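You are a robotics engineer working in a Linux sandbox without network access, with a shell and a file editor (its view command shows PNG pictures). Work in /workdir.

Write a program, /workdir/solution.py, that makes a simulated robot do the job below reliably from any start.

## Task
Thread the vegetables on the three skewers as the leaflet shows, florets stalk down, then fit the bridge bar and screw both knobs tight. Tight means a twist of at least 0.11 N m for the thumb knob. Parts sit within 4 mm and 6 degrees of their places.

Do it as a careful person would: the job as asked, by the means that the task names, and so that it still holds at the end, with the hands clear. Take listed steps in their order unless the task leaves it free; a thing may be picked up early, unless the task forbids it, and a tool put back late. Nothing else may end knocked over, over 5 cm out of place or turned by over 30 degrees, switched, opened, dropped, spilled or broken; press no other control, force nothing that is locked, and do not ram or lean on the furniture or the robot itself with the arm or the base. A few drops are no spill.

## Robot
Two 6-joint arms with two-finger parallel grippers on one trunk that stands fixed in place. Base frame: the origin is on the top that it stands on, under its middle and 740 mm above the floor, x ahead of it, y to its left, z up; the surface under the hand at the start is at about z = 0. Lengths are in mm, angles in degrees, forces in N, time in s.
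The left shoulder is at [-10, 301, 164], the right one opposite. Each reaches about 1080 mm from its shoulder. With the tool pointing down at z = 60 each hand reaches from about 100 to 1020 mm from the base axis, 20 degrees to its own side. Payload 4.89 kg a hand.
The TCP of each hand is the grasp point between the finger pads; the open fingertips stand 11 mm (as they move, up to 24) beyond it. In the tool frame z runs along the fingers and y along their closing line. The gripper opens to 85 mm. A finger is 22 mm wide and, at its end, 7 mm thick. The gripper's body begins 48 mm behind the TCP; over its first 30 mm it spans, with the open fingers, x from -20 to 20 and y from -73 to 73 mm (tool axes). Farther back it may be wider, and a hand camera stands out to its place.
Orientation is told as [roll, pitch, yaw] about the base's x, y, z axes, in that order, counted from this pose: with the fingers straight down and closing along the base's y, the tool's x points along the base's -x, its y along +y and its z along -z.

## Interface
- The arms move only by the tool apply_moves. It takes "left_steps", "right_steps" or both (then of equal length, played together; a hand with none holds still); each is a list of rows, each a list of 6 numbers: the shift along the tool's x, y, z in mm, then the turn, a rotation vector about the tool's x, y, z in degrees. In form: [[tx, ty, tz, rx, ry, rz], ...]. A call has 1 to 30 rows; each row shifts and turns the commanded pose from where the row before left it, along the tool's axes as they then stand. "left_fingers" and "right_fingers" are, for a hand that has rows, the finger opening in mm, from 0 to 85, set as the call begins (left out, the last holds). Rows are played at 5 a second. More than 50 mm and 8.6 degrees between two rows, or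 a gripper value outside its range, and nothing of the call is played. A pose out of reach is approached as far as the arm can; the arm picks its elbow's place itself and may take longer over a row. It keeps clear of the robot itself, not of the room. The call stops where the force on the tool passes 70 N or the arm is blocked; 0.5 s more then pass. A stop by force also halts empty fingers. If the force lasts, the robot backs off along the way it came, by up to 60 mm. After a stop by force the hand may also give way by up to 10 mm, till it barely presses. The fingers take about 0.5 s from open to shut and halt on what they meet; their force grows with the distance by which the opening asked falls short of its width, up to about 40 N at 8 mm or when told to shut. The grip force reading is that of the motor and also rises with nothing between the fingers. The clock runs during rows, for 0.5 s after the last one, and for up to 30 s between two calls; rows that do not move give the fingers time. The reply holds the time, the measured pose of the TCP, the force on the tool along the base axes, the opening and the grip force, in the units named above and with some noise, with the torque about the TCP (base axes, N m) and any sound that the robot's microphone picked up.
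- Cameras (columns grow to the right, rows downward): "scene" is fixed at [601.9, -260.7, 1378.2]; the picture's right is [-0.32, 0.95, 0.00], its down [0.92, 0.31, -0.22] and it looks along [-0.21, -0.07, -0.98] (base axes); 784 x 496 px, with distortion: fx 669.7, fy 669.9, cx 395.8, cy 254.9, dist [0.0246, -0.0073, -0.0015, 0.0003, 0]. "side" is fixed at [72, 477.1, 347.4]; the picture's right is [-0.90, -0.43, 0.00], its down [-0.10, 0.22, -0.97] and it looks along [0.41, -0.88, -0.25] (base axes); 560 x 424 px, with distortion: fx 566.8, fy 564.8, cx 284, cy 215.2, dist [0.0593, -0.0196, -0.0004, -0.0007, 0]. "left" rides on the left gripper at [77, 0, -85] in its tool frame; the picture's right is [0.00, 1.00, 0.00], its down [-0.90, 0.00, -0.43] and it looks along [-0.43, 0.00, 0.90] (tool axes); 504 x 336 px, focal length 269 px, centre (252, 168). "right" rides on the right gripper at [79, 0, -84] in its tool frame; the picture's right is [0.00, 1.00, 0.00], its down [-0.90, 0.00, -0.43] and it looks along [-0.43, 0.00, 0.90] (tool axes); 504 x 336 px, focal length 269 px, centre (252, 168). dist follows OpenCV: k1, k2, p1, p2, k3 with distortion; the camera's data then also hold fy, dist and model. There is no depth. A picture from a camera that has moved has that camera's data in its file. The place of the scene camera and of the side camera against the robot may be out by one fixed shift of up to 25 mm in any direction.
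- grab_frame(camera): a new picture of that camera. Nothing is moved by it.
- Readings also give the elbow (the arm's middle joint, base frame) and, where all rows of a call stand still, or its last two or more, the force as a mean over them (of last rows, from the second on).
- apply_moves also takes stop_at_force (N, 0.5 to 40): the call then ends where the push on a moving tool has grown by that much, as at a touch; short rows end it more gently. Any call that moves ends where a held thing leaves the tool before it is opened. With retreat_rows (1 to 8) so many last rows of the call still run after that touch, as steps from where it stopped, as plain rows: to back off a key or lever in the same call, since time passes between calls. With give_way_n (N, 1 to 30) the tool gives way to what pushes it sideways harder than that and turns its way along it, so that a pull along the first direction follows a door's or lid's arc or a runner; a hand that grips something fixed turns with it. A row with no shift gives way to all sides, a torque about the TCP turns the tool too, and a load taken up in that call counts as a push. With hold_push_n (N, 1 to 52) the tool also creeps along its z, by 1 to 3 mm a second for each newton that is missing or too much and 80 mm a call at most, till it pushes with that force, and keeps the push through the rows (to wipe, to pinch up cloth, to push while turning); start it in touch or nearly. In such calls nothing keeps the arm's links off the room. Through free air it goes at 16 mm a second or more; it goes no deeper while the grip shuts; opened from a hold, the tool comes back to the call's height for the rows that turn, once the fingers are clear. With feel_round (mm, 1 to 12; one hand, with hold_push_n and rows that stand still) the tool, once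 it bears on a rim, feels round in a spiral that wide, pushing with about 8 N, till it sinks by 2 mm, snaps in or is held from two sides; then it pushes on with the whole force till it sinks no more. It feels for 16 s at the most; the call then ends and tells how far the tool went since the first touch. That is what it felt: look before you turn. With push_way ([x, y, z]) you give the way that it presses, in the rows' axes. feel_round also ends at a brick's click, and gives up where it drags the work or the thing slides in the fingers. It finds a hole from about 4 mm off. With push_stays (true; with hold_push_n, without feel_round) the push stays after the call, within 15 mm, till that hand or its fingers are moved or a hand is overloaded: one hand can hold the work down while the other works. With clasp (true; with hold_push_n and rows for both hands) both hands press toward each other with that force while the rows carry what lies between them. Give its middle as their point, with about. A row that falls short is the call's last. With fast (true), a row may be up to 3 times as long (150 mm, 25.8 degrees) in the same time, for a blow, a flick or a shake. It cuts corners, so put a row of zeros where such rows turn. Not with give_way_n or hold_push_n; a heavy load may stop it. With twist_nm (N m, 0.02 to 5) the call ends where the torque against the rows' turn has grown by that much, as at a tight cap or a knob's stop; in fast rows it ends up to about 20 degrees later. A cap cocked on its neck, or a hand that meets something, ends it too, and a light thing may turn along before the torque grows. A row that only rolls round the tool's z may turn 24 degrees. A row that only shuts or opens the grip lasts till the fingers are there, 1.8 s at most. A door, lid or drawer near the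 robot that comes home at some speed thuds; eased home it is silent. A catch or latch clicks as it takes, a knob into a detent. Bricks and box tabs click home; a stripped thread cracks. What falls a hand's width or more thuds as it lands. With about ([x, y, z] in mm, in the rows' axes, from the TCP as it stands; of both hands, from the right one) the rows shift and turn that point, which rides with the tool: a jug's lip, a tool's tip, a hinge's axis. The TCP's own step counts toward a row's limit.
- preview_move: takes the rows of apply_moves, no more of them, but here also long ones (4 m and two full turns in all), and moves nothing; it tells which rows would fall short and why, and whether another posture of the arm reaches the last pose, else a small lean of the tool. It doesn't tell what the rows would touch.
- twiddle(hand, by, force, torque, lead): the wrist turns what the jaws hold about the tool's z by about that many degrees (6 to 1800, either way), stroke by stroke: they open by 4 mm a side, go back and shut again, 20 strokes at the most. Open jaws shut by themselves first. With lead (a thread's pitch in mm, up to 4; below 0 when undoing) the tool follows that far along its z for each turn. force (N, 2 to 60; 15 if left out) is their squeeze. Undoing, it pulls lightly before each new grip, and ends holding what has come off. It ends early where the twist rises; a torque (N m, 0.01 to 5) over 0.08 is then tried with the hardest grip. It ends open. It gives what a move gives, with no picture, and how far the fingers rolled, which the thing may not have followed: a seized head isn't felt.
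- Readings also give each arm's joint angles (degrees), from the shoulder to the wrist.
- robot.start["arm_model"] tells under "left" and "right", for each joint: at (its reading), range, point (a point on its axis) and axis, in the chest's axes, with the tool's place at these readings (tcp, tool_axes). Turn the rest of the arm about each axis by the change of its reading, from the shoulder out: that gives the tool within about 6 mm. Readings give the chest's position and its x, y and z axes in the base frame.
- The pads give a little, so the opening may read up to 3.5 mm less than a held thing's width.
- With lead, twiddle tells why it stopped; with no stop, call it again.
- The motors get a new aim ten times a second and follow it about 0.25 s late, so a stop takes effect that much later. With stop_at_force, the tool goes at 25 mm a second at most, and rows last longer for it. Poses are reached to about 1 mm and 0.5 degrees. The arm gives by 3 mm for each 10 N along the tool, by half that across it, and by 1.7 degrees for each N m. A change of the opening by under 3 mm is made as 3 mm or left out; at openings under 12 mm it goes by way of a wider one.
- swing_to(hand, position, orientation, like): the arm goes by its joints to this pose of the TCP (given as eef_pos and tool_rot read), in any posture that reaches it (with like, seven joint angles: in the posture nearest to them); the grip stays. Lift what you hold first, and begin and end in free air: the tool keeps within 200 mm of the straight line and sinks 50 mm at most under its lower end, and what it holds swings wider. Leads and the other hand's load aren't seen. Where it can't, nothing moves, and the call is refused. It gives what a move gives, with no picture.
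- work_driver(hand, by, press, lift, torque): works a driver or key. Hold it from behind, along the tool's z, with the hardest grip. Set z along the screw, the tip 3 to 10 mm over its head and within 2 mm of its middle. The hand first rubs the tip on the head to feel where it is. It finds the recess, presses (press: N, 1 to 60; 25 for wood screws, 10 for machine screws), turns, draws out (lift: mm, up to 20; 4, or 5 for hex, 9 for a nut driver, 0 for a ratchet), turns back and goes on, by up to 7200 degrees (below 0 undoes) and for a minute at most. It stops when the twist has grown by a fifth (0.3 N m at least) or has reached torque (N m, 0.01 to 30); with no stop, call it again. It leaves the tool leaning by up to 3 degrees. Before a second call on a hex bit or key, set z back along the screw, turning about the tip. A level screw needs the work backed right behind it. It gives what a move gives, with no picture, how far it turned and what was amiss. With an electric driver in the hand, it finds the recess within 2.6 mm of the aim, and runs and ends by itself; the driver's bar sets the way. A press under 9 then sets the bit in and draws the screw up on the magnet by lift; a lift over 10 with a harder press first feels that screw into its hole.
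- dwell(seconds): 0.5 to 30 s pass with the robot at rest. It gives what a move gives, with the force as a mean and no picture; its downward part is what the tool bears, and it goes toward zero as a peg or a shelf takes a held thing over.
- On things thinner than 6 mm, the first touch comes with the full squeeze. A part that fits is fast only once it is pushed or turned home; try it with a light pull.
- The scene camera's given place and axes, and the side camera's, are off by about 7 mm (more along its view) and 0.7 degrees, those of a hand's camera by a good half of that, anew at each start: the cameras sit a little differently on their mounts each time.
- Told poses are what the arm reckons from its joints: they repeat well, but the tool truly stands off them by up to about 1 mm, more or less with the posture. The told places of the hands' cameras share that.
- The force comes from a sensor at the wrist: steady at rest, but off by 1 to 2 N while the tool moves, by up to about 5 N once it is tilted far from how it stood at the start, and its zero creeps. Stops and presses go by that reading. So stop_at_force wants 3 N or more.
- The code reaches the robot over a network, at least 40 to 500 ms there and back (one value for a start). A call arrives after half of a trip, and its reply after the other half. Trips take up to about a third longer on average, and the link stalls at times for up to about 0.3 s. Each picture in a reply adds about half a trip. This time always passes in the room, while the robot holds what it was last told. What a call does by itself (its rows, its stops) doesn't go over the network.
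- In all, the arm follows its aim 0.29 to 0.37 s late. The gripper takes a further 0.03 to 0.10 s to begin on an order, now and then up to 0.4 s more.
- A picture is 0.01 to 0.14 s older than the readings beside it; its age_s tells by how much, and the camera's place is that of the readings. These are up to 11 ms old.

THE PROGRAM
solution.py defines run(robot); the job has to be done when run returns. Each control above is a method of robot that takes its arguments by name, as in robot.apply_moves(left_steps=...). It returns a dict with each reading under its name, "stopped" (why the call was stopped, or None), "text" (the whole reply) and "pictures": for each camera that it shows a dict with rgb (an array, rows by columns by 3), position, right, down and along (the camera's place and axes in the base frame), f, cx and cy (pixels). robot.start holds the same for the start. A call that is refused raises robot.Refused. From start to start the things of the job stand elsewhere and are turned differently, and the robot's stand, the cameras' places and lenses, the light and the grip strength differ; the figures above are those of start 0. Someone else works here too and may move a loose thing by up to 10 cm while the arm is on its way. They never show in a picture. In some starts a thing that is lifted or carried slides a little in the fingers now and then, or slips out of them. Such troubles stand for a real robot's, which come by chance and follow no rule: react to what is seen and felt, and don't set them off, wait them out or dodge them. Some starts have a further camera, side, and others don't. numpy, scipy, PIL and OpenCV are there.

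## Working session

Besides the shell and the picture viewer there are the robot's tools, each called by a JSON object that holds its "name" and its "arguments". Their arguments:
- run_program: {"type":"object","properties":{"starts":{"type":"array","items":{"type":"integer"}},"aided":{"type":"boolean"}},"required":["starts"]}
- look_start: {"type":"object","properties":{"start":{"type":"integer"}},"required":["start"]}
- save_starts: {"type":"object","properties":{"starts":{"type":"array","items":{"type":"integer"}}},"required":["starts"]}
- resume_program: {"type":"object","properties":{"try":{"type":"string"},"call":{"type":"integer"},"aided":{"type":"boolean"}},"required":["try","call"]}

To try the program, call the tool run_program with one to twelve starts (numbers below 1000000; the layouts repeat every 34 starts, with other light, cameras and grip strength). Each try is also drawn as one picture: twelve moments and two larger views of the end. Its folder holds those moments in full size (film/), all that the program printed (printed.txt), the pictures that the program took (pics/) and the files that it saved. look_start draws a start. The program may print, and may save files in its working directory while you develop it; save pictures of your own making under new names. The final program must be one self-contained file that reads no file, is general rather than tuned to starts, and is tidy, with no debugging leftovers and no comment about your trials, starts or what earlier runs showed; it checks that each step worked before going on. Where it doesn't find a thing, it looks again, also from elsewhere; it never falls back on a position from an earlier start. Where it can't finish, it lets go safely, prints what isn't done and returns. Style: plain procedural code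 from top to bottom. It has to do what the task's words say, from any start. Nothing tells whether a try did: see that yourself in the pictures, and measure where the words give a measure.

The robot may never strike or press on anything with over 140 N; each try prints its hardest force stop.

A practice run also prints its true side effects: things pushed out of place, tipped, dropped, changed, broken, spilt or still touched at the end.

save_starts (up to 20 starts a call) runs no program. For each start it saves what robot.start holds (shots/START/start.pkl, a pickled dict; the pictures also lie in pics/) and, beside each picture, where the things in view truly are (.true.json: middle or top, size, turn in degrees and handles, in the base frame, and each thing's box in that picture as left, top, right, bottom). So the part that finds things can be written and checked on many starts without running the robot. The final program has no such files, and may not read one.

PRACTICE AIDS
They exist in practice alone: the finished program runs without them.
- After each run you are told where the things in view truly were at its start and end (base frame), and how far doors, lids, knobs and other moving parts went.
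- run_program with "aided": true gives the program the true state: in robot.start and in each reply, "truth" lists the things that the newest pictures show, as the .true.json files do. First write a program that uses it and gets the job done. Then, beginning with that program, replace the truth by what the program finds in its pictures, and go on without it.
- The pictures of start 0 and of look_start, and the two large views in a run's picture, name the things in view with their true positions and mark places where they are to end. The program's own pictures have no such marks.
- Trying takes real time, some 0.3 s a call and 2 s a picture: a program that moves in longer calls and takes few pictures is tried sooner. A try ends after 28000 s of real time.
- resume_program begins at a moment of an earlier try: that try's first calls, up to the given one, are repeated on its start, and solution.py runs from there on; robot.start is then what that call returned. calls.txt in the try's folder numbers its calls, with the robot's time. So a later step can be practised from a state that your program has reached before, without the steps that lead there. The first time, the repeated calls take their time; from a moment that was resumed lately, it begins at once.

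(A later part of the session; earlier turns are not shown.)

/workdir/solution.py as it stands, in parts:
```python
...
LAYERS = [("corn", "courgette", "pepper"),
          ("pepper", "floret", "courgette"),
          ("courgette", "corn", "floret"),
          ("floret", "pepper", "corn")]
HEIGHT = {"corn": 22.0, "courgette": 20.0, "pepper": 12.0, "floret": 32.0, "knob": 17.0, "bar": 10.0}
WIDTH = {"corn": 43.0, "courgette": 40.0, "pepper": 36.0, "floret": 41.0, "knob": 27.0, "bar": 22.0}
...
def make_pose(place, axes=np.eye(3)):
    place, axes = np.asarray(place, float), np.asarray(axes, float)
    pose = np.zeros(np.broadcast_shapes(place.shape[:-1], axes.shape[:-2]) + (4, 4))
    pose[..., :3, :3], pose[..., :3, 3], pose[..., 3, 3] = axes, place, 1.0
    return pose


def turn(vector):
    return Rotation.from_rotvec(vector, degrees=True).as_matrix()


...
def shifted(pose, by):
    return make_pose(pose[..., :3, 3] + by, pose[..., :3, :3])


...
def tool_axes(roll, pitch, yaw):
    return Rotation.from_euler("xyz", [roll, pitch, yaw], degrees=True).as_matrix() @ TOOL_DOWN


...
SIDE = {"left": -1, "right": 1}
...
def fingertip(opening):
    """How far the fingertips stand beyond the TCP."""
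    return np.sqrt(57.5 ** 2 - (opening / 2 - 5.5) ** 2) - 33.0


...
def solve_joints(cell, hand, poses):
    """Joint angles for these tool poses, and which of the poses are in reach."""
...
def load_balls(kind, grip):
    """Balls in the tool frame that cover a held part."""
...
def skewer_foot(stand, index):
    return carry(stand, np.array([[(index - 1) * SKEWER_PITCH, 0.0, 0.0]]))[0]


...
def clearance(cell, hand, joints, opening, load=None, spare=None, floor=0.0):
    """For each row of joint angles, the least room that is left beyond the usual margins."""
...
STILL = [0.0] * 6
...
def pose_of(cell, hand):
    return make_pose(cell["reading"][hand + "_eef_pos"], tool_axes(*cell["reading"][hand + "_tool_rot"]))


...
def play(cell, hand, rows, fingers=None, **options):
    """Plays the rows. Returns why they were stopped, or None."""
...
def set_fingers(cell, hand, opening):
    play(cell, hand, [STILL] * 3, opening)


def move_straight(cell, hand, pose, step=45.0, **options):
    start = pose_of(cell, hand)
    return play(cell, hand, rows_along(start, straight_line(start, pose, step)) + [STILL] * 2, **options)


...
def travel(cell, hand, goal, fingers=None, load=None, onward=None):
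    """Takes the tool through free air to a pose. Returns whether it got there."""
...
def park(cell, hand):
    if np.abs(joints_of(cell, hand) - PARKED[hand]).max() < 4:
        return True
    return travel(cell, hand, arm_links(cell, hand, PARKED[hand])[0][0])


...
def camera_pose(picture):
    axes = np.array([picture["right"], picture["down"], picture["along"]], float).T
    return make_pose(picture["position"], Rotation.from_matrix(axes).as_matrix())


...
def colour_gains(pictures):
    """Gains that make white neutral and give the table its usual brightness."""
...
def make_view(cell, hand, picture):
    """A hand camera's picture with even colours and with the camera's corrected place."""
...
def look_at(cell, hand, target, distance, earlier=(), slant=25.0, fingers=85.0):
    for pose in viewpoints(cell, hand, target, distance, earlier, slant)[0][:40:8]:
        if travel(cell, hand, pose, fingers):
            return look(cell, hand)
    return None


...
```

View /workdir/w/a.png

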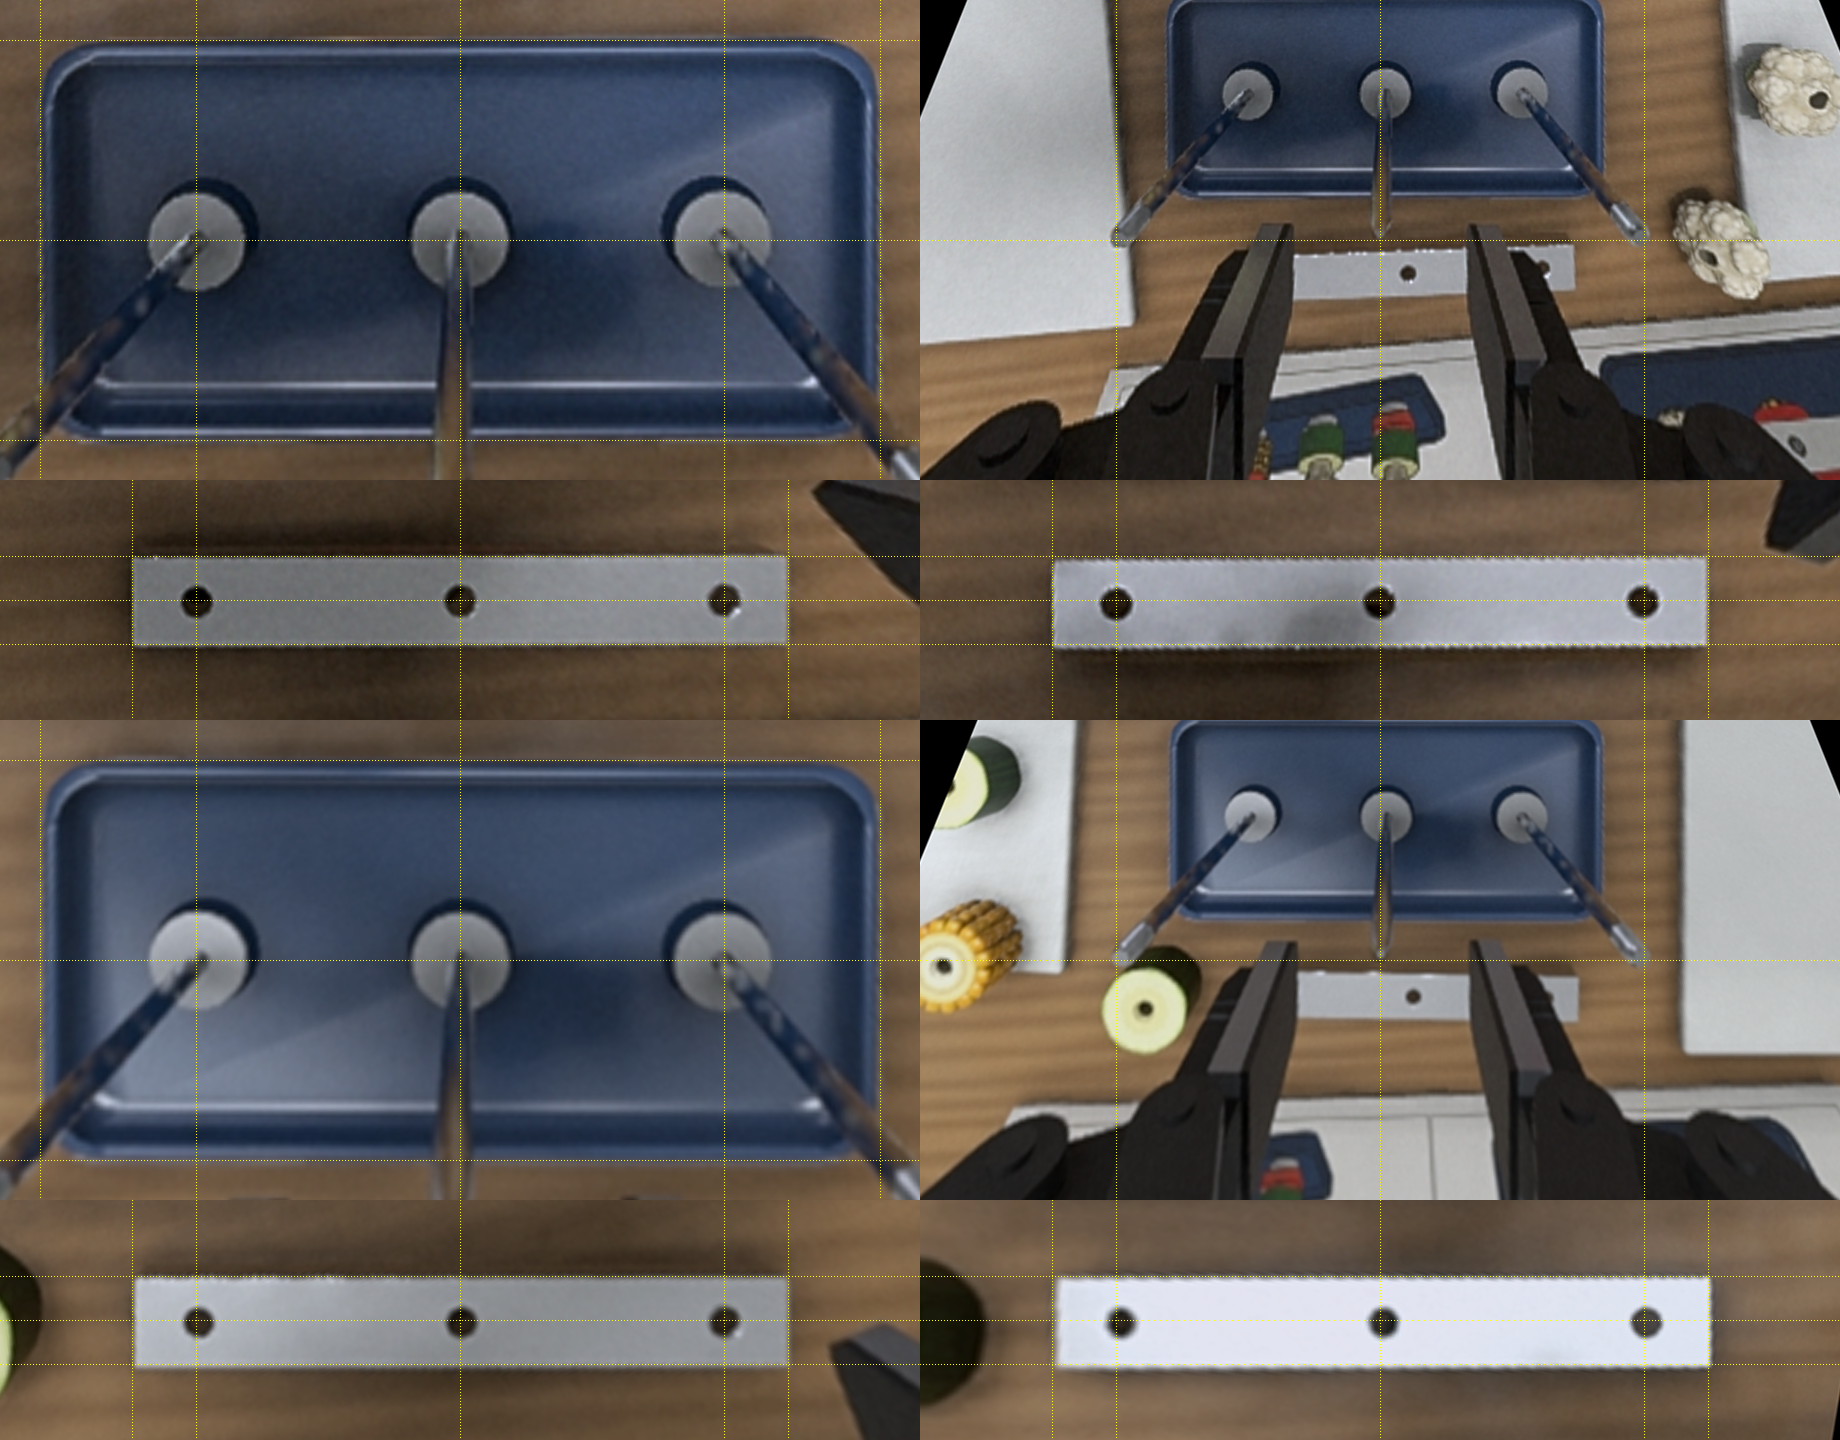

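```bash
cd /workdir; cat > w/dev_phys.py <<'E'
import pickle
np.set_printoptions(precision=1,suppress=True,linewidth=160)
KIND={'corn':'corn','pepp':'pepper','cour':'courgette','core':'floret','thum':'knob','brid':'bar'}
def run(robot):
    st=robot.start
    cell=dict(robot=robot,reading=st,shoulder={h:np.array(st['arm_model'][h]['point'][0])+st['chest position'] for h in SIDE},stacks=[[],[],[]],bar_on=False,stand=None,calibrated=set(),
      camera_error={h:np.eye(4) for h in SIDE},gains={h:colour_gains([st['pictures'][h]]) for h in SIDE})
    cell['mount']={h:np.linalg.inv(pose_of(cell,h))@camera_pose(st['pictures'][h]) for h in SIDE}
    T=st['truth'];S=[t for t in T if t['name']=='roasting stand'][0]
    nom=min((-140,-240,-440,-540),key=lambda n:abs(n-S['centre'][1]))
    cell.update(far_wall=740,side_wall=nom-400,leaflets=[(525,nom-170,nom+275),(570,nom+530,nom+960)],stand=make_pose(S['centre'][:2]+[0],turn([0,0,S['yaw']%180-180])))
    h='left';V=[]
    def keep(tag,**k):
        r=robot.grab_frame(camera=h);v=make_view(cell,h,r['pictures'][h])
        V.append(dict({a:b for a,b in v.items() if a in('hand','raw','told','f','middle','tool','opening','arms')},tag=tag,all=r['truth'],stacks=[list(s) for s in cell['stacks']],**k))
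        pickle.dump(dict(views=V,truth=T),open('views.pkl','wb'))
        return r['truth']
    def say(tag):
        r=cell['reading'];print(tag,r[h+'_eef_pos'],'F',r[h+'_wrist_force'],'w',r[h+'_gripper_width'],'t',r['t'],(r['stopped'] or '')[:70])
    def near(tr,kind,p):
        c=[t for t in tr if KIND.get(t['name'][:4])==kind]
        t=min(c,key=lambda t:np.linalg.norm(np.array(t['centre'])-p));return t['centre'],t['yaw'],t['tilt']
    park(cell,'right')
    todo=[t for t in T if t['name'][:4] in KIND]
    def fetch(kind):
        for t in sorted([t for t in todo if KIND[t['name'][:4]]==kind],key=lambda t:np.hypot(t['centre'][0]-330,t['centre'][1])):
            c=np.array(t['centre'],float);w=WIDTH[kind]
            z=c[2]+fingertip(w)-{'corn':8,'courgette':7,'pepper':4,'floret':3,'knob':4,'bar':3}[kind]
            yaws={'pepper':[(t['yaw']+45)%90-45+k for k in(0,90,-90)],'bar':[t['yaw']%180,t['yaw']%180-180]}.get(kind,[0,30,-30,60,-60,90,-90])
            for yaw in yaws:
                P=make_pose([c[0],c[1],z],tool_axes(0,0,yaw))
                q,ok=solve_joints(cell,h,[P,shifted(P,[0,0,70])])
                if ok.all() and clearance(cell,h,q,w+18).min()>-1 and travel(cell,h,shifted(P,[0,0,70]),w+18):
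                    move_straight(cell,h,shifted(P,[0,0,5]));move_straight(cell,h,P);set_fingers(cell,h,0);say('grip '+kind)
                    G=np.linalg.inv(pose_of(cell,h))@make_pose(c,turn([0,0,yaw]));G[1,3]=0
                    move_straight(cell,h,shifted(P,[0,0,70]));todo.remove(t);return G
        print('no grasp',kind)
    def at(G,i,z,dx=0,dy=0,yaw=0): return make_pose(skewer_foot(cell['stand'],i)+[dx,dy,z],turn([0,0,yaw]))@np.linalg.inv(G)
    def probe(G,kind,i,offs,yaw=0):
        top=124+HEIGHT[kind]/2;out=[]
        for dx,dy in offs:
            move_straight(cell,h,at(G,i,top+3,dx,dy,yaw))
            s=move_straight(cell,h,at(G,i,top-8,dx,dy,yaw),step=2,stop_at_force=3)
            p=(pose_of(cell,h)@G)[:3,3]-skewer_foot(cell['stand'],i)-[0,0,top]
            out.append('%s:%s%s F%s'%((dx,dy),'X' if s else 'in',p,cell['reading'][h+'_wrist_force']))
            move_straight(cell,h,at(G,i,top+3,dx,dy,yaw))
        print('\n'.join(out))
    for L,layer in enumerate(LAYERS):
        for i,kind in enumerate(layer):
            G=fetch(kind)
            if G is None: continue
            top=124+HEIGHT[kind]/2
            if not travel(cell,h,at(G,i,top+12),load=load_balls(kind,G)): print('travel failed')
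            tr=keep('held',kind=kind,G=G,index=i);print(kind,i,near(tr,kind,(pose_of(cell,h)@G)[:3,3]))
            if (L,i) in((0,0),(0,2),(3,0),(0,1)): probe(G,kind,i,[(0,0),(1.5,0),(-1.5,0),(2.5,0),(-2.5,0),(0,1.5),(0,-1.5),(0,2.5),(0,-2.5)] if i!=1 else [(2,0),(3.5,0),(0,-3.5)])
            if (L,i) in((2,0),(1,0),(3,2)):
                move_straight(cell,h,at(G,i,top+2,2.5,-2))
                play(cell,h,[STILL]*3,hold_push_n=8,feel_round=5);say('feel');print(cell['reading']['text'].split('\n')[0][:300],[ (k,v) for k,v in cell['reading'].items() if not k.startswith(('left','right','chest')) and k not in('text','truth','pictures')])
                print(near(keep('felt'),kind,(pose_of(cell,h)@G)[:3,3]))
                move_straight(cell,h,at(G,i,top+6))
            move_straight(cell,h,at(G,i,top+3))
            s=move_straight(cell,h,at(G,i,top-8),step=2,stop_at_force=3)
            if s:
                say('stop');play(cell,h,[STILL]*3,hold_push_n=8,feel_round=5);say('feel')
            goal=16+sum(HEIGHT[k] for k in cell['stacks'][i])+HEIGHT[kind]/2
            P=pose_of(cell,h);P[2,3]=max(at(G,i,goal+1)[2,3],124-48+5)
            move_straight(cell,h,P,step=5,stop_at_force=5);say('down')
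            set_fingers(cell,h,WIDTH[kind]+10);P[2,3]=165;move_straight(cell,h,P);cell['stacks'][i].append(kind)
            print('  ->',near(keep('placed',kind=kind,index=i),kind,skewer_foot(cell['stand'],i)+[0,0,goal]),goal)
    G=fetch('bar');top=129
    yaw=[y for y in(90,-90) if solve_joints(cell,h,at(G,1,top+12,yaw=y))[1][0]][0]
    if not travel(cell,h,at(G,1,top+12,yaw=yaw),load=load_balls('bar',G)): print('travel failed')
    print(near(keep('held',kind='bar',G=G,index=1),'bar',np.zeros(3)))
    probe(G,'bar',1,[(0,0),(1.5,0),(-1.5,0),(2.5,0),(0,1.5),(0,-1.5),(0,2.5)],yaw)
    move_straight(cell,h,at(G,1,top+3,yaw=yaw));move_straight(cell,h,at(G,1,100,yaw=yaw),step=2,stop_at_force=5);say('bar down')
    set_fingers(cell,h,34);move_straight(cell,h,shifted(pose_of(cell,h),[0,0,45]));cell['bar_on']=True
    print(near(keep('placed',kind='bar',index=1),'bar',np.zeros(3)))
    for i in(0,2):
        G=fetch('knob');top=124+8.5
        if not travel(cell,h,at(G,i,top+22),load=load_balls('knob',G)): print('travel failed')
        print(near(keep('held',kind='knob',G=G,index=i),'knob',skewer_foot(cell['stand'],i)+[0,0,150]))
        move_straight(cell,h,at(G,i,top+3));move_straight(cell,h,at(G,i,top-14),step=1,stop_at_force=4);say('knob down')
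        print(near(keep('knob'),'knob',skewer_foot(cell['stand'],i)+[0,0,150]))
        if i==0:
            for k in range(3):
                cell['reading']=r=robot.twiddle(hand=h,by=360,lead=1.0,torque=0.15);say('tw')
                print([ (k,v) for k,v in r.items() if not k.startswith(('left','right','chest')) and k not in('text','truth','pictures')])
                tr=keep('knob');print(near(tr,'knob',skewer_foot(cell['stand'],i)+[0,0,150]),[(t['centre'],t['yaw']) for t in tr if t['name'][:4]=='roas'])
            print(r['text'])
            move_straight(cell,h,shifted(pose_of(cell,h),[0,0,35]))
E
cat src/[a-d]_*.py w/dev_phys.py > solution.py
```

```text
(no output)
```

{"name": "run_program", "arguments": {"starts": [12], "aided": true}}

```text
start 12: the program ran to its end; ended at 518 s after 278 calls; force stops 0; side effects: sk floret broken; sk courgette broken; sk floret broken; sk knob is still touched; picture: runs/007_start12/film.png
truly, at the start (base frame, mm): roasting stand middle [368.0, -140.0, 62.0], turned -90.0 degrees; corn cob round middle [124.0, -23.0, 11.0], turned -92.0 degrees; pepper square middle [233.0, -132.0, 6.0], turned 102.0 degrees; courgette round middle [164.0, 122.0, 10.0], turned -33.0 degrees; cored floret middle [547.0, -452.0, 16.0], turned 52.0 degrees; courgette round middle [262.0, 50.0, 18.0], turned 11.0 degrees; cored floret middle [283.0, -357.0, 24.0], turned -57.0 degrees; corn cob round middle [203.0, -56.0, 11.0], turned -121.0 degrees; pepper square middle [284.0, -465.0, 6.0], turned -81.0 degrees; pepper square middle [372.0, -328.0, 14.0], turned 157.0 degrees; courgette round middle [382.0, 228.0, 10.0], turned -124.0 degrees; cored floret middle [83.0, -260.0, 16.0], turned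 -124.0 degrees; corn cob round middle [400.0, 48.0, 19.0], turned -64.0 degrees; bridge bar middle [468.0, -171.0, 5.0], turned 79.0 degrees; thumb knob middle [265.0, -71.0, 9.0], turned 96.0 degrees; thumb knob middle [207.0, -275.0, 9.0], turned 180.0 degrees
truly, at the end (base frame, mm): roasting stand middle [375.0, -137.0, 62.0], turned -94.0 degrees; corn cob round middle [124.0, -23.0, 11.0], turned -92.0 degrees; pepper square middle [370.0, -204.0, 22.0], turned 87.0 degrees; courgette round middle [370.0, -203.0, 38.0], turned -37.0 degrees; cored floret middle [547.0, -452.0, 16.0], turned 52.0 degrees; courgette round middle [375.0, -137.0, 26.0], turned -1.0 degrees; cored floret middle [371.0, -203.0, 64.0], turned -56.0 degrees; corn cob round middle [376.0, -137.0, 79.0], turned -122.0 degrees; pepper square middle [284.0, -465.0, 6.0], turned -81.0 degrees; pepper square middle [379.0, -71.0, 44.0], turned 176.0 degrees; courgette round middle [379.0, -71.0, 60.0], turned -125.0 degrees; cored floret middle [374.0, -137.0, 52.0], turned -128.0 degrees; corn cob round middle [380.0, -71.0, 27.0], turned -74.0 degrees; bridge bar middle [293.0, -132.0, 5.0], turned 85.0 degrees; thumb knob middle [256.0, -89.0, 13.0], turned -30.0 degrees; thumb knob middle [368.0, -206.0, 132.0], turned -180.0 degrees
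2.1 -0.1 -0.6] F[-0.4, 0.1, 0.1]
(0, 1.5):X[-0.4  1.7 -0.6] F[-0.5, -0.1, 0.7]
(0, -1.5):X[-0.2 -1.6 -0.7] F[-1.0, -0.1, 1.2]
(0, 2.5):X[-0.7  2.7 -0.6] F[-0.3, 0.5, 0.8]
bar down [368.0, -140.8, 150.0] F [-0.3, 0.6, 0.8] w 22.0 t 452.3 stopped in row 5 (left hand): the force on the tool changed by as much
([293.0, -132.0, 5.0], 85.0, 0)
grip knob [265.1, -71.3, 29.5] F [-0.4, 0.0, 2.8] w 26.4 t 465.0 
([368.0, -75.0, 154.0], 96.0, 0)
knob down [367.6, -73.7, 152.8] F [0.0, -0.1, 1.0] w 26.4 t 473.2 stopped in row 7 (left hand): the force on the tool changed by as much
([367.0, -74.0, 132.0], 97.0, 0)
tw [368.1, -74.0, 149.2] F [-0.1, -0.7, 0.0] w 0.0 t 494.7 the grip shut on nothing
[('stopped', 'the grip shut on nothing'), ('t', 494.7), ('fingers rolled', 200.0), ('strokes', 2)]
([256.0, -89.0, 13.0], -30.0, 86) [([375.0, -137.0, 62.0], -94.0)]
tw [368.1, -74.0, 149.2] F [-0.3, -0.6, 0.4] w 0.0 t 497.4 the jaws are shut, and hold nothing
[('stopped', 'the jaws are shut, and hold nothing'), ('t', 497.4), ('fingers rolled', 0.0), ('strokes', 0)]
([256.0, -89.0, 13.0], -30.0, 86) [([375.0, -137.0, 62.0], -94.0)]
tw [368.1, -73.9, 149.2] F [-0.1, -0.5, 0.3] w 0.0 t 500.2 the jaws are shut, and hold nothing
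[('stopped', 'the jaws are shut, and hold nothing'), ('t', 500.2), ('fingers rolled', 0.0), ('strokes', 0)]
([256.0, -89.0, 13.0], -30.0, 86) [([375.0, -137.0, 62.0], -94.0)]
t: 500.2
left_eef_pos: [368.1, -73.9, 149.2]
left_tool_rot: [-0.6, 0.2, -20.3]
left_wrist_force: [-0.1, -0.5, 0.3]
left_mean force: [-0.13, -0.67, 0.19]
left_torque: [0.06, 0.0, 0.02]
left_gripper_width: 0.0
left_grip_force: 28.0
left_joint angles: [44.5, 16.1, 0.0, 101.4, 117.6, 89.4, 24.2]
left_elbow: [138.8, 332.0, 571.9]
right_eef_pos: [21.8, -45.5, 647.1]
right_tool_rot: [0.0, 0.1, 74.9]
right_wrist_force: [0.6, 0.3, -0.1]
right_mean force: [0.83, 0.29, -0.25]
right_torque: [-0.03, 0.09, 0.01]
right_gripper_width: 85.2
right_grip_force: 0.0
right_joint angles: [75.0, 0.1, 0.0, 39.9, 39.9, 90.0, 0.0]
right_elbow: [53.1, -418.0, 588.8]
chest position: [0.1, -0.1, 163.9]
chest axes: [[1.0, 0.0, 0.0], [0.0, 1.0, 0.0], [0.0, 0.0, 1.0]]
fingers rolled: 0.0
strokes: 0
stopped: the jaws are shut, and hold nothing
grip knob [207.0, -274.9, 29.7] F [-0.6, -0.2, 2.1] w 26.8 t 509.7 
([368.0, -206.0, 154.0], -180.0, 0)
knob down [368.2, -205.9, 153.2] F [-0.2, -0.4, 0.7] w 26.8 t 517.9 stopped in row 7 (left hand): the force on the tool changed by as much
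([368.0, -206.0, 132.0], -180.0, 0)
```

```bash
cd /workdir; cut -c1-330 runs/007_start12/printed.txt | head -150
```

```text
grip corn [400.6, 47.8, 33.0] F [-0.4, -0.3, -0.2] w 42.4 t 12.8 
corn 0 ([369.0, -74.0, 147.0], -64.0, 0)
(0, 0):X[-0.2 -0.5 -3.3] F[-0.8, 0.2, -0.6]
(1.5, 0):X[ 1.4 -0.2 -1.6] F[-1.1, -0.3, 0.2]
(-1.5, 0):in[-1.6 -0.6 -8.1] F[-0.6, -0.3, -0.2]
(2.5, 0):X[ 2.8 -0.7 -0.6] F[-0.5, -0.4, 0.0]
(-2.5, 0):X[-2.4  0.6 -2.6] F[0.0, -0.3, -0.6]
(0, 1.5):in[-0.2  0.7 -8. ] F[-0.1, -0.6, -0.4]
(0, -1.5):X[ 0.7 -1.5 -1.9] F[-0.1, 0.1, 0.8]
(0, 2.5):X[-0.2  1.4 -3.2] F[-0.9, -1.1, -1.3]
(0, -2.5):X[ 0.5 -2.8 -1. ] F[-0.3, 0.4, 0.2]
down [368.8, -74.1, 80.7] F [-3.8, 0.6, 0.6] w 42.0 t 68.8 
  -> ([369.0, -74.0, 27.0], -70.0, 0) 27.0
grip courgette [262.4, 49.4, 34.0] F [-0.9, -0.5, 0.4] w 34.8 t 79.8 
courgette 1 ([367.0, -141.0, 146.0], 9.0, 0)
(2, 0):in[ 2.   0.2 -7.8] F[0.0, -0.1, -0.4]
(3.5, 0):X[ 3.2  0.2 -4.6] F[-0.8, 0.0, -0.3]
(0, -3.5):X[ 0.2 -3.3 -3. ] F[-0.3, 0.6, 0.9]
down [368.3, -140.1, 81.7] F [0.4, 0.2, 0.4] w 34.8 t 107.5 
  -> ([368.0, -140.0, 26.0], 3.0, 0) 26.0
grip pepper [233.7, -131.5, 25.2] F [-0.3, 0.0, 0.6] w 33.5 t 118.9 
pepper 2 ([368.0, -207.0, 143.0], 90.0, 0)
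(0, 0):in[-0.4  0.3 -7.9] F[0.0, 0.1, 0.0]
(1.5, 0):in[ 1.6 -0.  -8.6] F[-0.4, 0.0, 0.0]
(-1.5, 0):X[-1.4  0.5 -2.7] F[-0.3, -0.4, -0.2]
(2.5, 0):X[ 1.7 -0.2 -3. ] F[0.5, -0.2, 0.5]
(-2.5, 0):X[-1.6  0.2 -2.8] F[1.0, -0.5, 0.3]
(0, 1.5):X[ 0.3  1.5 -2.8] F[-0.4, -0.2, 0.2]
(0, -1.5):X[ 0.2 -1.3 -2.3] F[-0.1, 0.5, 0.6]
(0, 2.5):X[-0.1  1.9 -3.5] F[0.2, -2.1, -0.7]
(0, -2.5):X[ 0.4 -2.4 -1.3] F[-0.2, 0.3, 0.7]
down [368.5, -205.6, 81.5] F [-0.2, 0.1, 0.1] w 33.5 t 175.6 
  -> ([367.0, -206.0, 22.0], 90.0, 0) 22.0
grip pepper [372.3, -328.3, 33.0] F [-0.1, 0.1, 0.3] w 33.5 t 186.6 
pepper 0 ([369.0, -75.0, 142.0], 180.0, 0)
feel [369.0, -75.3, 74.6] F [-0.9, -0.2, 1.1] w 33.5 t 203.7 stopped in row 3 (left hand): it sank and bears again, or is held from
t: 203.7 [('stopped', 'stopped in row 3 (left hand): it sank and bears again, or is held from two sides; the commanded pose is now the measured one'), ('t', 203.7), ('the left tool went since the first touch', [-2.1, 0.3, -73.0]), ('stopped in row 3 (left hand)', 'it sank and bears again, or is held from two sides; the commanded
([369.0, -76.0, 55.0], -180.0, 0)
down [368.0, -74.1, 81.0] F [-0.2, -0.6, 0.3] w 33.5 t 213.5 
  -> ([368.0, -75.0, 44.0], 180.0, 0) 44.0
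grip floret [82.6, -259.6, 36.4] F [-0.3, -0.5, 0.4] w 33.5 t 225.3 
floret 1 ([368.0, -141.0, 151.0], -124.0, 0)
down [367.5, -140.5, 145.6] F [0.3, -0.4, -0.2] w 32.0 t 236.7 stopped in row 3 (left hand): the force on the tool changed by as much
  -> ([368.0, -141.0, 52.0], -124.0, 0) 52.0
grip courgette [163.2, 122.1, 26.3] F [0.0, -0.3, 0.2] w 35.2 t 248.3 
courgette 2 ([367.0, -207.0, 146.0], -36.0, 0)
stop [367.0, -206.0, 147.2] F [0.7, -1.1, -0.6] w 34.8 t 257.3 stopped in row 6 (left hand): the force on the tool changed by as much
feel [365.0, -200.5, 74.6] F [-6.0, -6.4, 6.8] w 34.5 t 282.1 
down [365.4, -200.1, 74.6] F [-0.1, -0.2, 0.9] w 34.5 t 283.1 stopped in row 1 (left hand): the force on the tool changed by as much
  -> ([365.0, -201.0, 38.0], -35.0, 0) 38.0
grip courgette [382.2, 228.3, 25.9] F [-0.4, -0.2, 2.0] w 34.5 t 295.5 
courgette 0 ([368.0, -74.0, 146.0], -124.0, 0)
feel [370.8, -69.1, 75.5] F [-0.2, -0.1, 0.5] w 34.1 t 319.7 stopped in row 3 (left hand): it sank and bears again, or is held from
t: 319.7 [('stopped', 'stopped in row 3 (left hand): it sank and bears again, or is held from two sides; the commanded pose is now the measured one'), ('t', 319.7), ('the left tool went since the first touch', [-0.4, 6.8, -73.7]), ('stopped in row 3 (left hand)', 'it sank and bears again, or is held from two sides; the commanded
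([371.0, -70.0, 60.0], -124.0, 0)
stop [368.8, -74.2, 149.0] F [-0.5, -0.4, 0.6] w 33.5 t 324.9 stopped in row 5 (left hand): the force on the tool changed by as much
feel [369.7, -72.0, 74.9] F [-0.2, 0.0, 1.8] w 33.5 t 333.2 stopped in row 3 (left hand): it sank and bears again, or is held from
down [369.4, -72.0, 80.5] F [-0.1, -0.1, -0.6] w 33.5 t 334.8 
  -> ([370.0, -72.0, 60.0], -123.0, 0) 60.0
grip corn [203.0, -56.4, 25.3] F [-0.2, 0.1, 0.3] w 42.8 t 345.8 
corn 1 ([367.0, -140.0, 147.0], -120.0, 0)
stop [368.0, -139.9, 143.6] F [0.1, -0.2, -0.2] w 42.8 t 354.2 stopped in row 7 (left hand): the force on the tool changed by as much
feel [366.8, -138.2, 91.7] F [-0.5, -0.2, 0.4] w 42.8 t 359.9 stopped in row 3 (left hand): it sank and bears again, or is held from
down [366.8, -137.9, 94.0] F [-0.7, -0.4, -0.6] w 42.8 t 361.3 
  -> ([367.0, -138.0, 79.0], -119.0, 0) 79.0
grip floret [283.4, -356.7, 44.8] F [-0.1, 0.6, 2.7] w 30.4 t 372.8 
floret 2 ([367.0, -207.0, 152.0], -58.0, 0)
stop [368.3, -206.3, 160.4] F [0.2, -0.2, 1.0] w 28.9 t 380.7 stopped in row 5 (left hand): the force on the tool changed by as much
feel [372.0, -202.3, 154.0] F [-4.6, 8.3, 8.6] w 27.2 t 398.1 
down [372.7, -202.8, 152.3] F [0.5, 2.7, -1.6] w 27.2 t 399.4 stopped in row 2 (left hand): the force on the tool changed by as much
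  -> ([371.0, -203.0, 123.0], -57.0, 3) 64.0
no grasp floret
no grasp pepper
no grasp corn
grip bar [467.7, -171.3, 26.8] F [-0.4, -0.1, 0.5] w 22.0 t 412.0 
([368.0, -140.0, 141.0], 90.0, 0)
(0, 0):X[ 0.1 -0.  -0.9] F[-0.5, -0.1, 0.8]
(1.5, 0):X[ 1.5  0.2 -0.6] F[-0.5, 0.0, 0.5]
(-1.5, 0):X[-1.6 -0.2 -0.9] F[-0.5, -0.2, 0.4]
(2.5, 0):X[ 2.1 -0.1 -0.6] F[-0.4, 0.1, 0.1]
(0, 1.5):X[-0.4  1.7 -0.6] F[-0.5, -0.1, 0.7]
(0, -1.5):X[-0.2 -1.6 -0.7] F[-1.0, -0.1, 1.2]
(0, 2.5):X[-0.7  2.7 -0.6] F[-0.3, 0.5, 0.8]
bar down [368.0, -140.8, 150.0] F [-0.3, 0.6, 0.8] w 22.0 t 452.3 stopped in row 5 (left hand): the force on the tool changed by as much
([293.0, -132.0, 5.0], 85.0, 0)
grip knob [265.1, -71.3, 29.5] F [-0.4, 0.0, 2.8] w 26.4 t 465.0 
([368.0, -75.0, 154.0], 96.0, 0)
knob down [367.6, -73.7, 152.8] F [0.0, -0.1, 1.0] w 26.4 t 473.2 stopped in row 7 (left hand): the force on the tool changed by as much
([367.0, -74.0, 132.0], 97.0, 0)
tw [368.1, -74.0, 149.2] F [-0.1, -0.7, 0.0] w 0.0 t 494.7 the grip shut on nothing
[('stopped', 'the grip shut on nothing'), ('t', 494.7), ('fingers rolled', 200.0), ('strokes', 2)]
([256.0, -89.0, 13.0], -30.0, 86) [([375.0, -137.0, 62.0], -94.0)]
tw [368.1, -74.0, 149.2] F [-0.3, -0.6, 0.4] w 0.0 t 497.4 the jaws are shut, and hold nothing
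[('stopped', 'the jaws are shut, and hold nothing'), ('t', 497.4), ('fingers rolled', 0.0), ('strokes', 0)]
([256.0, -89.0, 13.0], -30.0, 86) [([375.0, -137.0, 62.0], -94.0)]
tw [368.1, -73.9, 149.2] F [-0.1, -0.5, 0.3] w 0.0 t 500.2 the jaws are shut, and hold nothing
[('stopped', 'the jaws are shut, and hold nothing'), ('t', 500.2), ('fingers rolled', 0.0), ('strokes', 0)]
([256.0, -89.0, 13.0], -30.0, 86) [([375.0, -137.0, 62.0], -94.0)]
t: 500.2
left_eef_pos: [368.1, -73.9, 149.2]
left_tool_rot: [-0.6, 0.2, -20.3]
left_wrist_force: [-0.1, -0.5, 0.3]
left_mean force: [-0.13, -0.67, 0.19]
left_torque: [0.06, 0.0, 0.02]
left_gripper_width: 0.0
left_grip_force: 28.0
left_joint angles: [44.5, 16.1, 0.0, 101.4, 117.6, 89.4, 24.2]
left_elbow: [138.8, 332.0, 571.9]
right_eef_pos: [21.8, -45.5, 647.1]
right_tool_rot: [0.0, 0.1, 74.9]
right_wrist_force: [0.6, 0.3, -0.1]
right_mean force: [0.83, 0.29, -0.25]
right_torque: [-0.03, 0.09, 0.01]
right_gripper_width: 85.2
right_grip_force: 0.0
right_joint angles: [75.0, 0.1, 0.0, 39.9, 39.9, 90.0, 0.0]
right_elbow: [53.1, -418.0, 588.8]
chest position: [0.1, -0.1, 163.9]
chest axes: [[1.0, 0.0, 0.0], [0.0, 1.0, 0.0], [0.0, 0.0, 1.0]]
fingers rolled: 0.0
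strokes: 0
stopped: the jaws are shut, and hold nothing
grip knob [207.0, -274.9, 29.7] F [-0.6, -0.2, 2.1] w 26.8 t 509.7 
([368.0, -206.0, 154.0], -180.0, 0)
knob down [368.2, -205.9, 153.2] F [-0.2, -0.4, 0.7] w 26.8 t 517.9 stopped in row 7 (left hand): the force on the tool changed by as much
([368.0, -206.0, 132.0], -180.0, 0)
```

View /workdir/runs/007_start12/film.png

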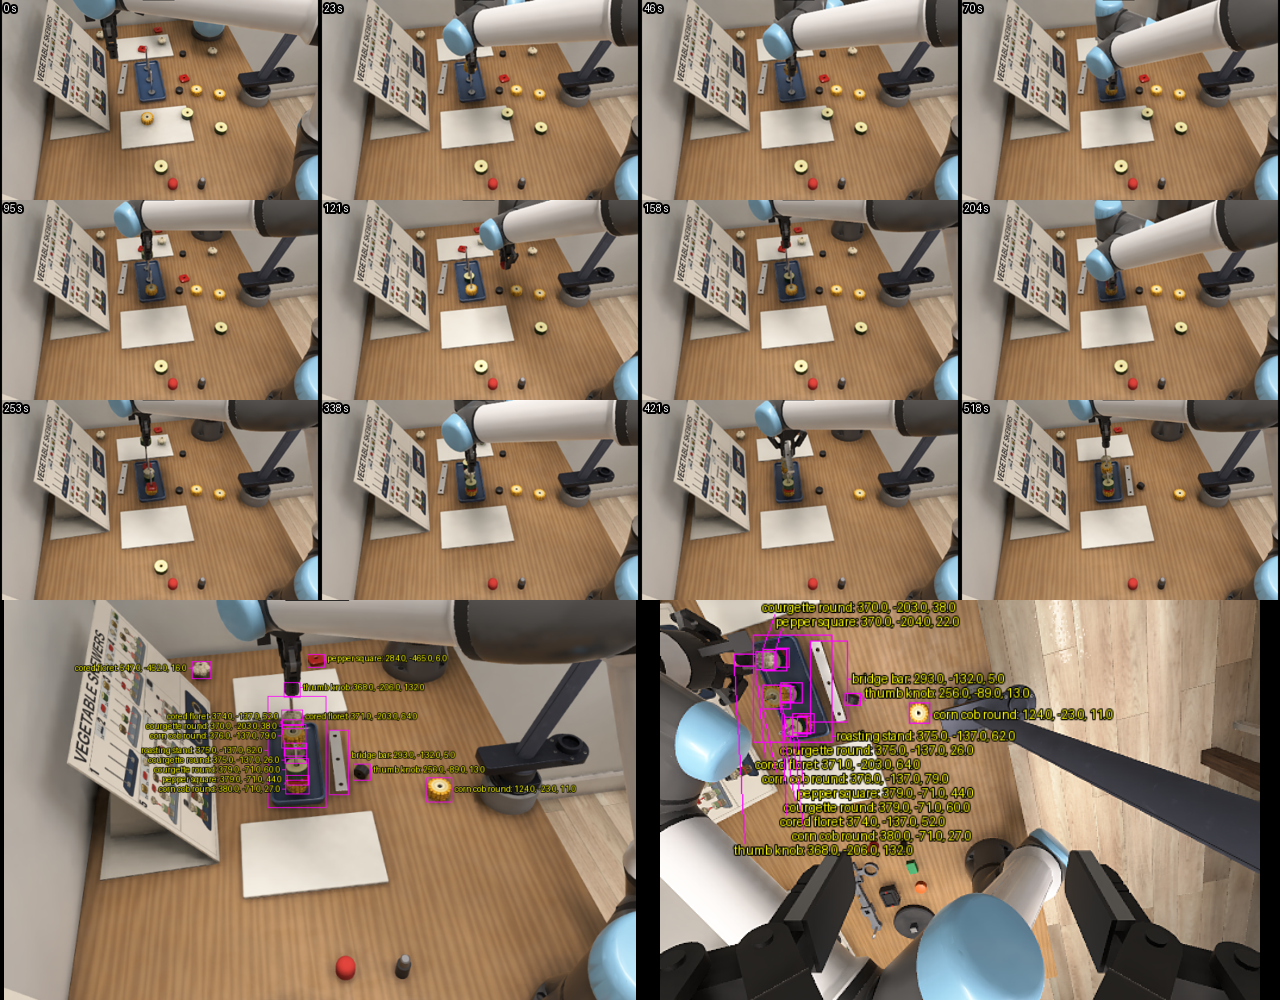

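```bash
cd /workdir; cat > w/dev_base.py <<'E'
import pickle
np.set_printoptions(precision=1,suppress=True,linewidth=160)
KIND={'corn':'corn','pepp':'pepper','cour':'courgette','core':'floret','thum':'knob','brid':'bar'}
def setup(robot):
    st=robot.start
    cell=dict(robot=robot,reading=st,shoulder={h:np.array(st['arm_model'][h]['point'][0])+st['chest position'] for h in SIDE},stacks=[[],[],[]],bar_on=False,stand=None,calibrated=set(),
      camera_error={h:np.eye(4) for h in SIDE},gains={h:colour_gains([st['pictures'][h]]) for h in SIDE},V=[])
    cell['mount']={h:np.linalg.inv(pose_of(cell,h))@camera_pose(st['pictures'][h]) for h in SIDE}
    T=cell['T']=st['truth'];S=[t for t in T if t['name']=='roasting stand'][0]
    nom=min((-140,-240,-440,-540),key=lambda n:abs(n-S['centre'][1]))
    cell.update(far_wall=740,side_wall=nom-400,leaflets=[(525,nom-170,nom+275),(570,nom+530,nom+960)],stand=make_pose(S['centre'][:2]+[0],turn([0,0,S['yaw']%180-180])))
    return cell
def keep(cell,h,tag,**k):
    r=cell['robot'].grab_frame(camera=h);v=make_view(cell,h,r['pictures'][h])
    cell['V'].append(dict({a:b for a,b in v.items() if a in('hand','raw','told','f','middle','tool','opening','arms')},tag=tag,all=r['truth'],stacks=[list(s) for s in cell['stacks']],**k))
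    pickle.dump(dict(views=cell['V'],truth=cell['T']),open('views.pkl','wb'))
    return r['truth']
def say(cell,h,tag):
    r=cell['reading'];print(tag,r[h+'_eef_pos'],r[h+'_tool_rot'],'F',r[h+'_wrist_force'],'w',r[h+'_gripper_width'],r[h+'_grip_force'],'t',r['t'],(r['stopped'] or '')[:110])
def extras(r): return [(k,v) for k,v in r.items() if not k.startswith(('left','right','chest','stopped')) and k not in('text','truth','pictures','t')]
def near(tr,kind,p):
    c=[t for t in tr if KIND.get(t['name'][:4],'stand' if t['name'][:4]=='roas' else '')==kind]
    t=min(c,key=lambda t:np.linalg.norm(np.array(t['centre'])-p));return t['centre'],t['yaw'],t['tilt']
E
cat > w/dev_grip.py <<'E'
def run(robot):
    cell=setup(robot);h='left';park(cell,'right')
    for kind,p,offs,lim in (('courgette',(382,228),(0,45,90),12),('corn',(400,48),(0,45,90),15),('pepper',(372,-328),(0,90),15),('floret',(283,-357),(0,15,30,60,90),8),('floret',(83,-260),(0,30),16),('courgette',(262,50),(0,),22)):
        c,yaw,_=near(cell['T'],kind,np.r_[p,10]);c=np.array(c,float);w=WIDTH[kind]
        z=c[2]+fingertip(w)-{'corn':8,'courgette':7,'pepper':4,'floret':3}[kind]
        for o in offs:
            P=make_pose([c[0],c[1],z],tool_axes(0,0,(yaw+o+90)%180-90))
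            if not travel(cell,h,shifted(P,[0,0,60]),w+14): print('no way');continue
            move_straight(cell,h,shifted(P,[0,0,5]));move_straight(cell,h,P)
            out=[]
            for a in np.arange(w+1,w-9,-1.):
                play(cell,h,[STILL]*2,a+6);play(cell,h,[STILL]*4,a);r=cell['reading']
                out.append('%g:%.1f/%.1fN'%(a,r[h+'_gripper_width'],r[h+'_grip_force']))
                if r[h+'_grip_force']>lim: break
            r=cell['reading']=robot.dwell(seconds=8);out.append('later %.1f/%.1fN'%(r[h+'_gripper_width'],r[h+'_grip_force']))
            print(kind,o,' '.join(out))
            set_fingers(cell,h,w+14);move_straight(cell,h,shifted(P,[0,0,60]))
E
cat src/[a-d]_*.py w/dev_base.py w/dev_grip.py > solution.py
```

```text
(no output)
```

{"name": "run_program", "arguments": {"starts": [12], "aided": true}}

```text
start 12: the program ran to its end; ended at 658 s after 340 calls; force stops 0; side effects: none; picture: runs/008_start12/film.png
truly, at the start (base frame, mm): roasting stand middle [368.0, -140.0, 62.0], turned -90.0 degrees; corn cob round middle [124.0, -23.0, 11.0], turned -92.0 degrees; pepper square middle [233.0, -132.0, 6.0], turned 102.0 degrees; courgette round middle [164.0, 122.0, 10.0], turned -33.0 degrees; cored floret middle [547.0, -452.0, 16.0], turned 52.0 degrees; courgette round middle [262.0, 50.0, 18.0], turned 11.0 degrees; cored floret middle [283.0, -357.0, 24.0], turned -57.0 degrees; corn cob round middle [203.0, -56.0, 11.0], turned -121.0 degrees; pepper square middle [284.0, -465.0, 6.0], turned -81.0 degrees; pepper square middle [372.0, -328.0, 14.0], turned 157.0 degrees; courgette round middle [382.0, 228.0, 10.0], turned -124.0 degrees; cored floret middle [83.0, -260.0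, 16.0], turned -124.0 degrees; corn cob round middle [400.0, 48.0, 19.0], turned -64.0 degrees; bridge bar middle [468.0, -171.0, 5.0], turned 79.0 degrees; thumb knob middle [265.0, -71.0, 9.0], turned 96.0 degrees; thumb knob middle [207.0, -275.0, 9.0], turned 180.0 degrees
truly, at the end (base frame, mm): roasting stand middle [368.0, -140.0, 62.0], turned -90.0 degrees; corn cob round middle [124.0, -23.0, 11.0], turned -92.0 degrees; pepper square middle [233.0, -132.0, 6.0], turned 102.0 degrees; courgette round middle [164.0, 122.0, 10.0], turned -33.0 degrees; cored floret middle [547.0, -452.0, 16.0], turned 52.0 degrees; courgette round middle [263.0, 50.0, 18.0], turned 11.0 degrees; cored floret middle [334.0, -319.0, 24.0], turned -53.0 degrees; corn cob round middle [203.0, -56.0, 11.0], turned -121.0 degrees; pepper square middle [284.0, -465.0, 6.0], turned -81.0 degrees; pepper square middle [372.0, -328.0, 14.0], turned 157.0 degrees; courgette round middle [383.0, 228.0, 10.0], turned -123.0 degrees; corn cob round middle [400.0, 48.0, 19.0], turned -64.0 degrees; bridge bar middle [468.0, -171.0, 5.0], turned 79.0 degrees; thumb knob middle [265.0, -71.0, 9.0], turned 96.0 degrees; thumb knob middle [207.0, -275.0, 9.0], turned 180.0 degrees; prep board middle [375.0, 73.0, 4.0], turned -92.0 degrees
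courgette 0 41:41.2/0.1N 40:40.4/0.0N 39:39.3/0.1N 38:38.4/0.0N 37:37.6/1.3N 36:37.2/4.8N 35:36.8/7.5N 34:36.4/10.5N 33:36.0/14.3N later 36.0/14.0N
courgette 45 41:40.8/0.0N 40:40.8/0.2N 39:39.6/0.1N 38:38.7/3.1N 37:38.4/4.9N 36:38.0/9.3N 35:37.6/12.4N later 37.6/12.4N
courgette 90 41:40.8/0.1N 40:40.0/0.2N 39:39.6/2.2N 38:39.3/2.8N 37:38.4/7.0N 36:38.0/10.4N 35:38.0/12.9N later 38.0/13.0N
corn 0 44:44.5/0.0N 43:43.2/0.0N 42:42.4/0.0N 41:41.2/0.1N 40:40.8/1.6N 39:40.8/6.4N 38:40.8/13.2N 37:40.8/19.1N later 40.8/19.4N
corn 45 44:44.5/0.0N 43:43.2/0.1N 42:42.4/0.6N 41:42.4/4.0N 40:42.4/10.3N 39:42.4/15.9N later 42.4/15.4N
corn 90 44:44.5/0.1N 43:43.6/0.0N 42:42.8/0.7N 41:42.8/5.0N 40:42.8/13.0N 39:42.8/18.8N later 42.8/18.3N
pepper 0 37:37.2/0.1N 36:36.0/0.2N 35:35.6/1.3N 34:36.8/0.1N 33:34.8/6.7N 32:34.5/10.8N 31:34.5/14.5N 30:34.1/17.8N later 34.1/17.8N
pepper 90 37:37.2/0.2N 36:36.0/0.1N 35:35.6/1.0N 34:35.2/4.3N 33:34.8/9.2N 32:34.5/13.0N 31:34.5/14.6N 30:34.1/17.7N later 34.1/18.0N
floret 0 42:42.4/0.1N 41:41.2/0.1N 40:40.4/0.1N 39:39.3/0.0N 38:38.4/0.0N 37:37.2/0.1N 36:36.4/0.0N 35:35.2/0.0N 34:34.5/0.1N 33:33.1/0.1N later 33.1/0.1N
floret 15 42:42.0/0.2N 41:41.2/0.1N 40:40.0/0.0N 39:39.3/0.0N 38:38.0/0.0N 37:37.2/0.1N 36:36.0/0.2N 35:35.2/0.0N 34:34.1/0.0N 33:33.1/0.1N later 33.1/0.1N
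floret 30 42:42.0/0.1N 41:41.2/0.0N 40:40.0/0.1N 39:39.3/0.0N 38:38.0/0.0N 37:37.2/0.0N 36:36.0/0.1N 35:35.2/0.1N 34:34.1/0.1N 33:33.1/0.2N later 33.1/0.0N
floret 60 42:42.0/0.0N 41:41.2/0.0N 40:40.0/0.1N 39:39.3/0.1N 38:38.0/0.0N 37:37.2/0.0N 36:36.0/0.0N 35:35.2/0.1N 34:34.1/0.0N 33:33.1/0.0N later 33.1/0.1N
floret 90 42:42.0/0.0N 41:41.2/0.1N 40:40.0/0.1N 39:39.3/0.0N 38:38.0/0.2N 37:37.2/0.0N 36:36.0/0.1N 35:35.2/0.1N 34:34.1/0.1N 33:33.1/0.0N later 33.1/0.1N
no way
no way
courgette 0 41:41.2/0.1N 40:40.0/0.1N 39:39.3/0.1N 38:38.0/0.5N 37:37.6/1.9N 36:37.2/1.8N 35:36.8/5.3N 34:36.0/10.1N 33:35.6/13.9N 32:35.2/19.3N later 35.2/19.1N
```

```bash
cd /workdir; cat > w/dev_grip.py <<'E'
def run(robot):
    cell=setup(robot);h='left';park(cell,'right');w=41
    for t,lim in zip([t for t in cell['T'] if t['name'][:4]=='core' and t['tilt']<3],(17,21,12)):
        c=np.array(t['centre'],float)
        if look_at(cell,h,c,200) is None: print('no view');continue
        c,yaw,_=near(keep(cell,h,'floret'),'floret',c);c=np.array(c,float)
        z=c[2]+fingertip(w)-3;n=0
        for o in (0,180,15,195,30,210,60,240,90,270,120,300):
            P=make_pose([c[0],c[1],z],tool_axes(0,0,yaw+o))
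            q,ok=solve_joints(cell,h,P)
            if not ok[0] or abs((yaw+o+180)%360-180)>100 or clearance(cell,h,q,55)[0]<0 or not travel(cell,h,shifted(P,[0,0,60]),w+14): continue
            c2=np.array(near(keep(cell,h,'floret'),'floret',c)[0],float)
            if np.linalg.norm(c2-c)>5: c=c2;continue
            move_straight(cell,h,shifted(P,[0,0,5]));move_straight(cell,h,P)
            out=[]
            for a in np.arange(w,w-14,-1.5):
                play(cell,h,[STILL]*2,a+8);play(cell,h,[STILL]*4,a);r=cell['reading']
                out.append('%g:%.1f/%.1fN'%(a,r[h+'_gripper_width'],r[h+'_grip_force']))
                if r[h+'_grip_force']>(lim-2 if n==2 else 7): break
            r=cell['reading']=robot.dwell(seconds=20 if n==2 else 1);out.append('later %.1f/%.1fN'%(r[h+'_gripper_width'],r[h+'_grip_force']))
            print('floret',o,' '.join(out));n+=1
            set_fingers(cell,h,w+14);move_straight(cell,h,shifted(P,[0,0,60]))
E
cat src/[a-d]_*.py w/dev_base.py w/dev_grip.py > solution.py
```

```text
(no output)
```

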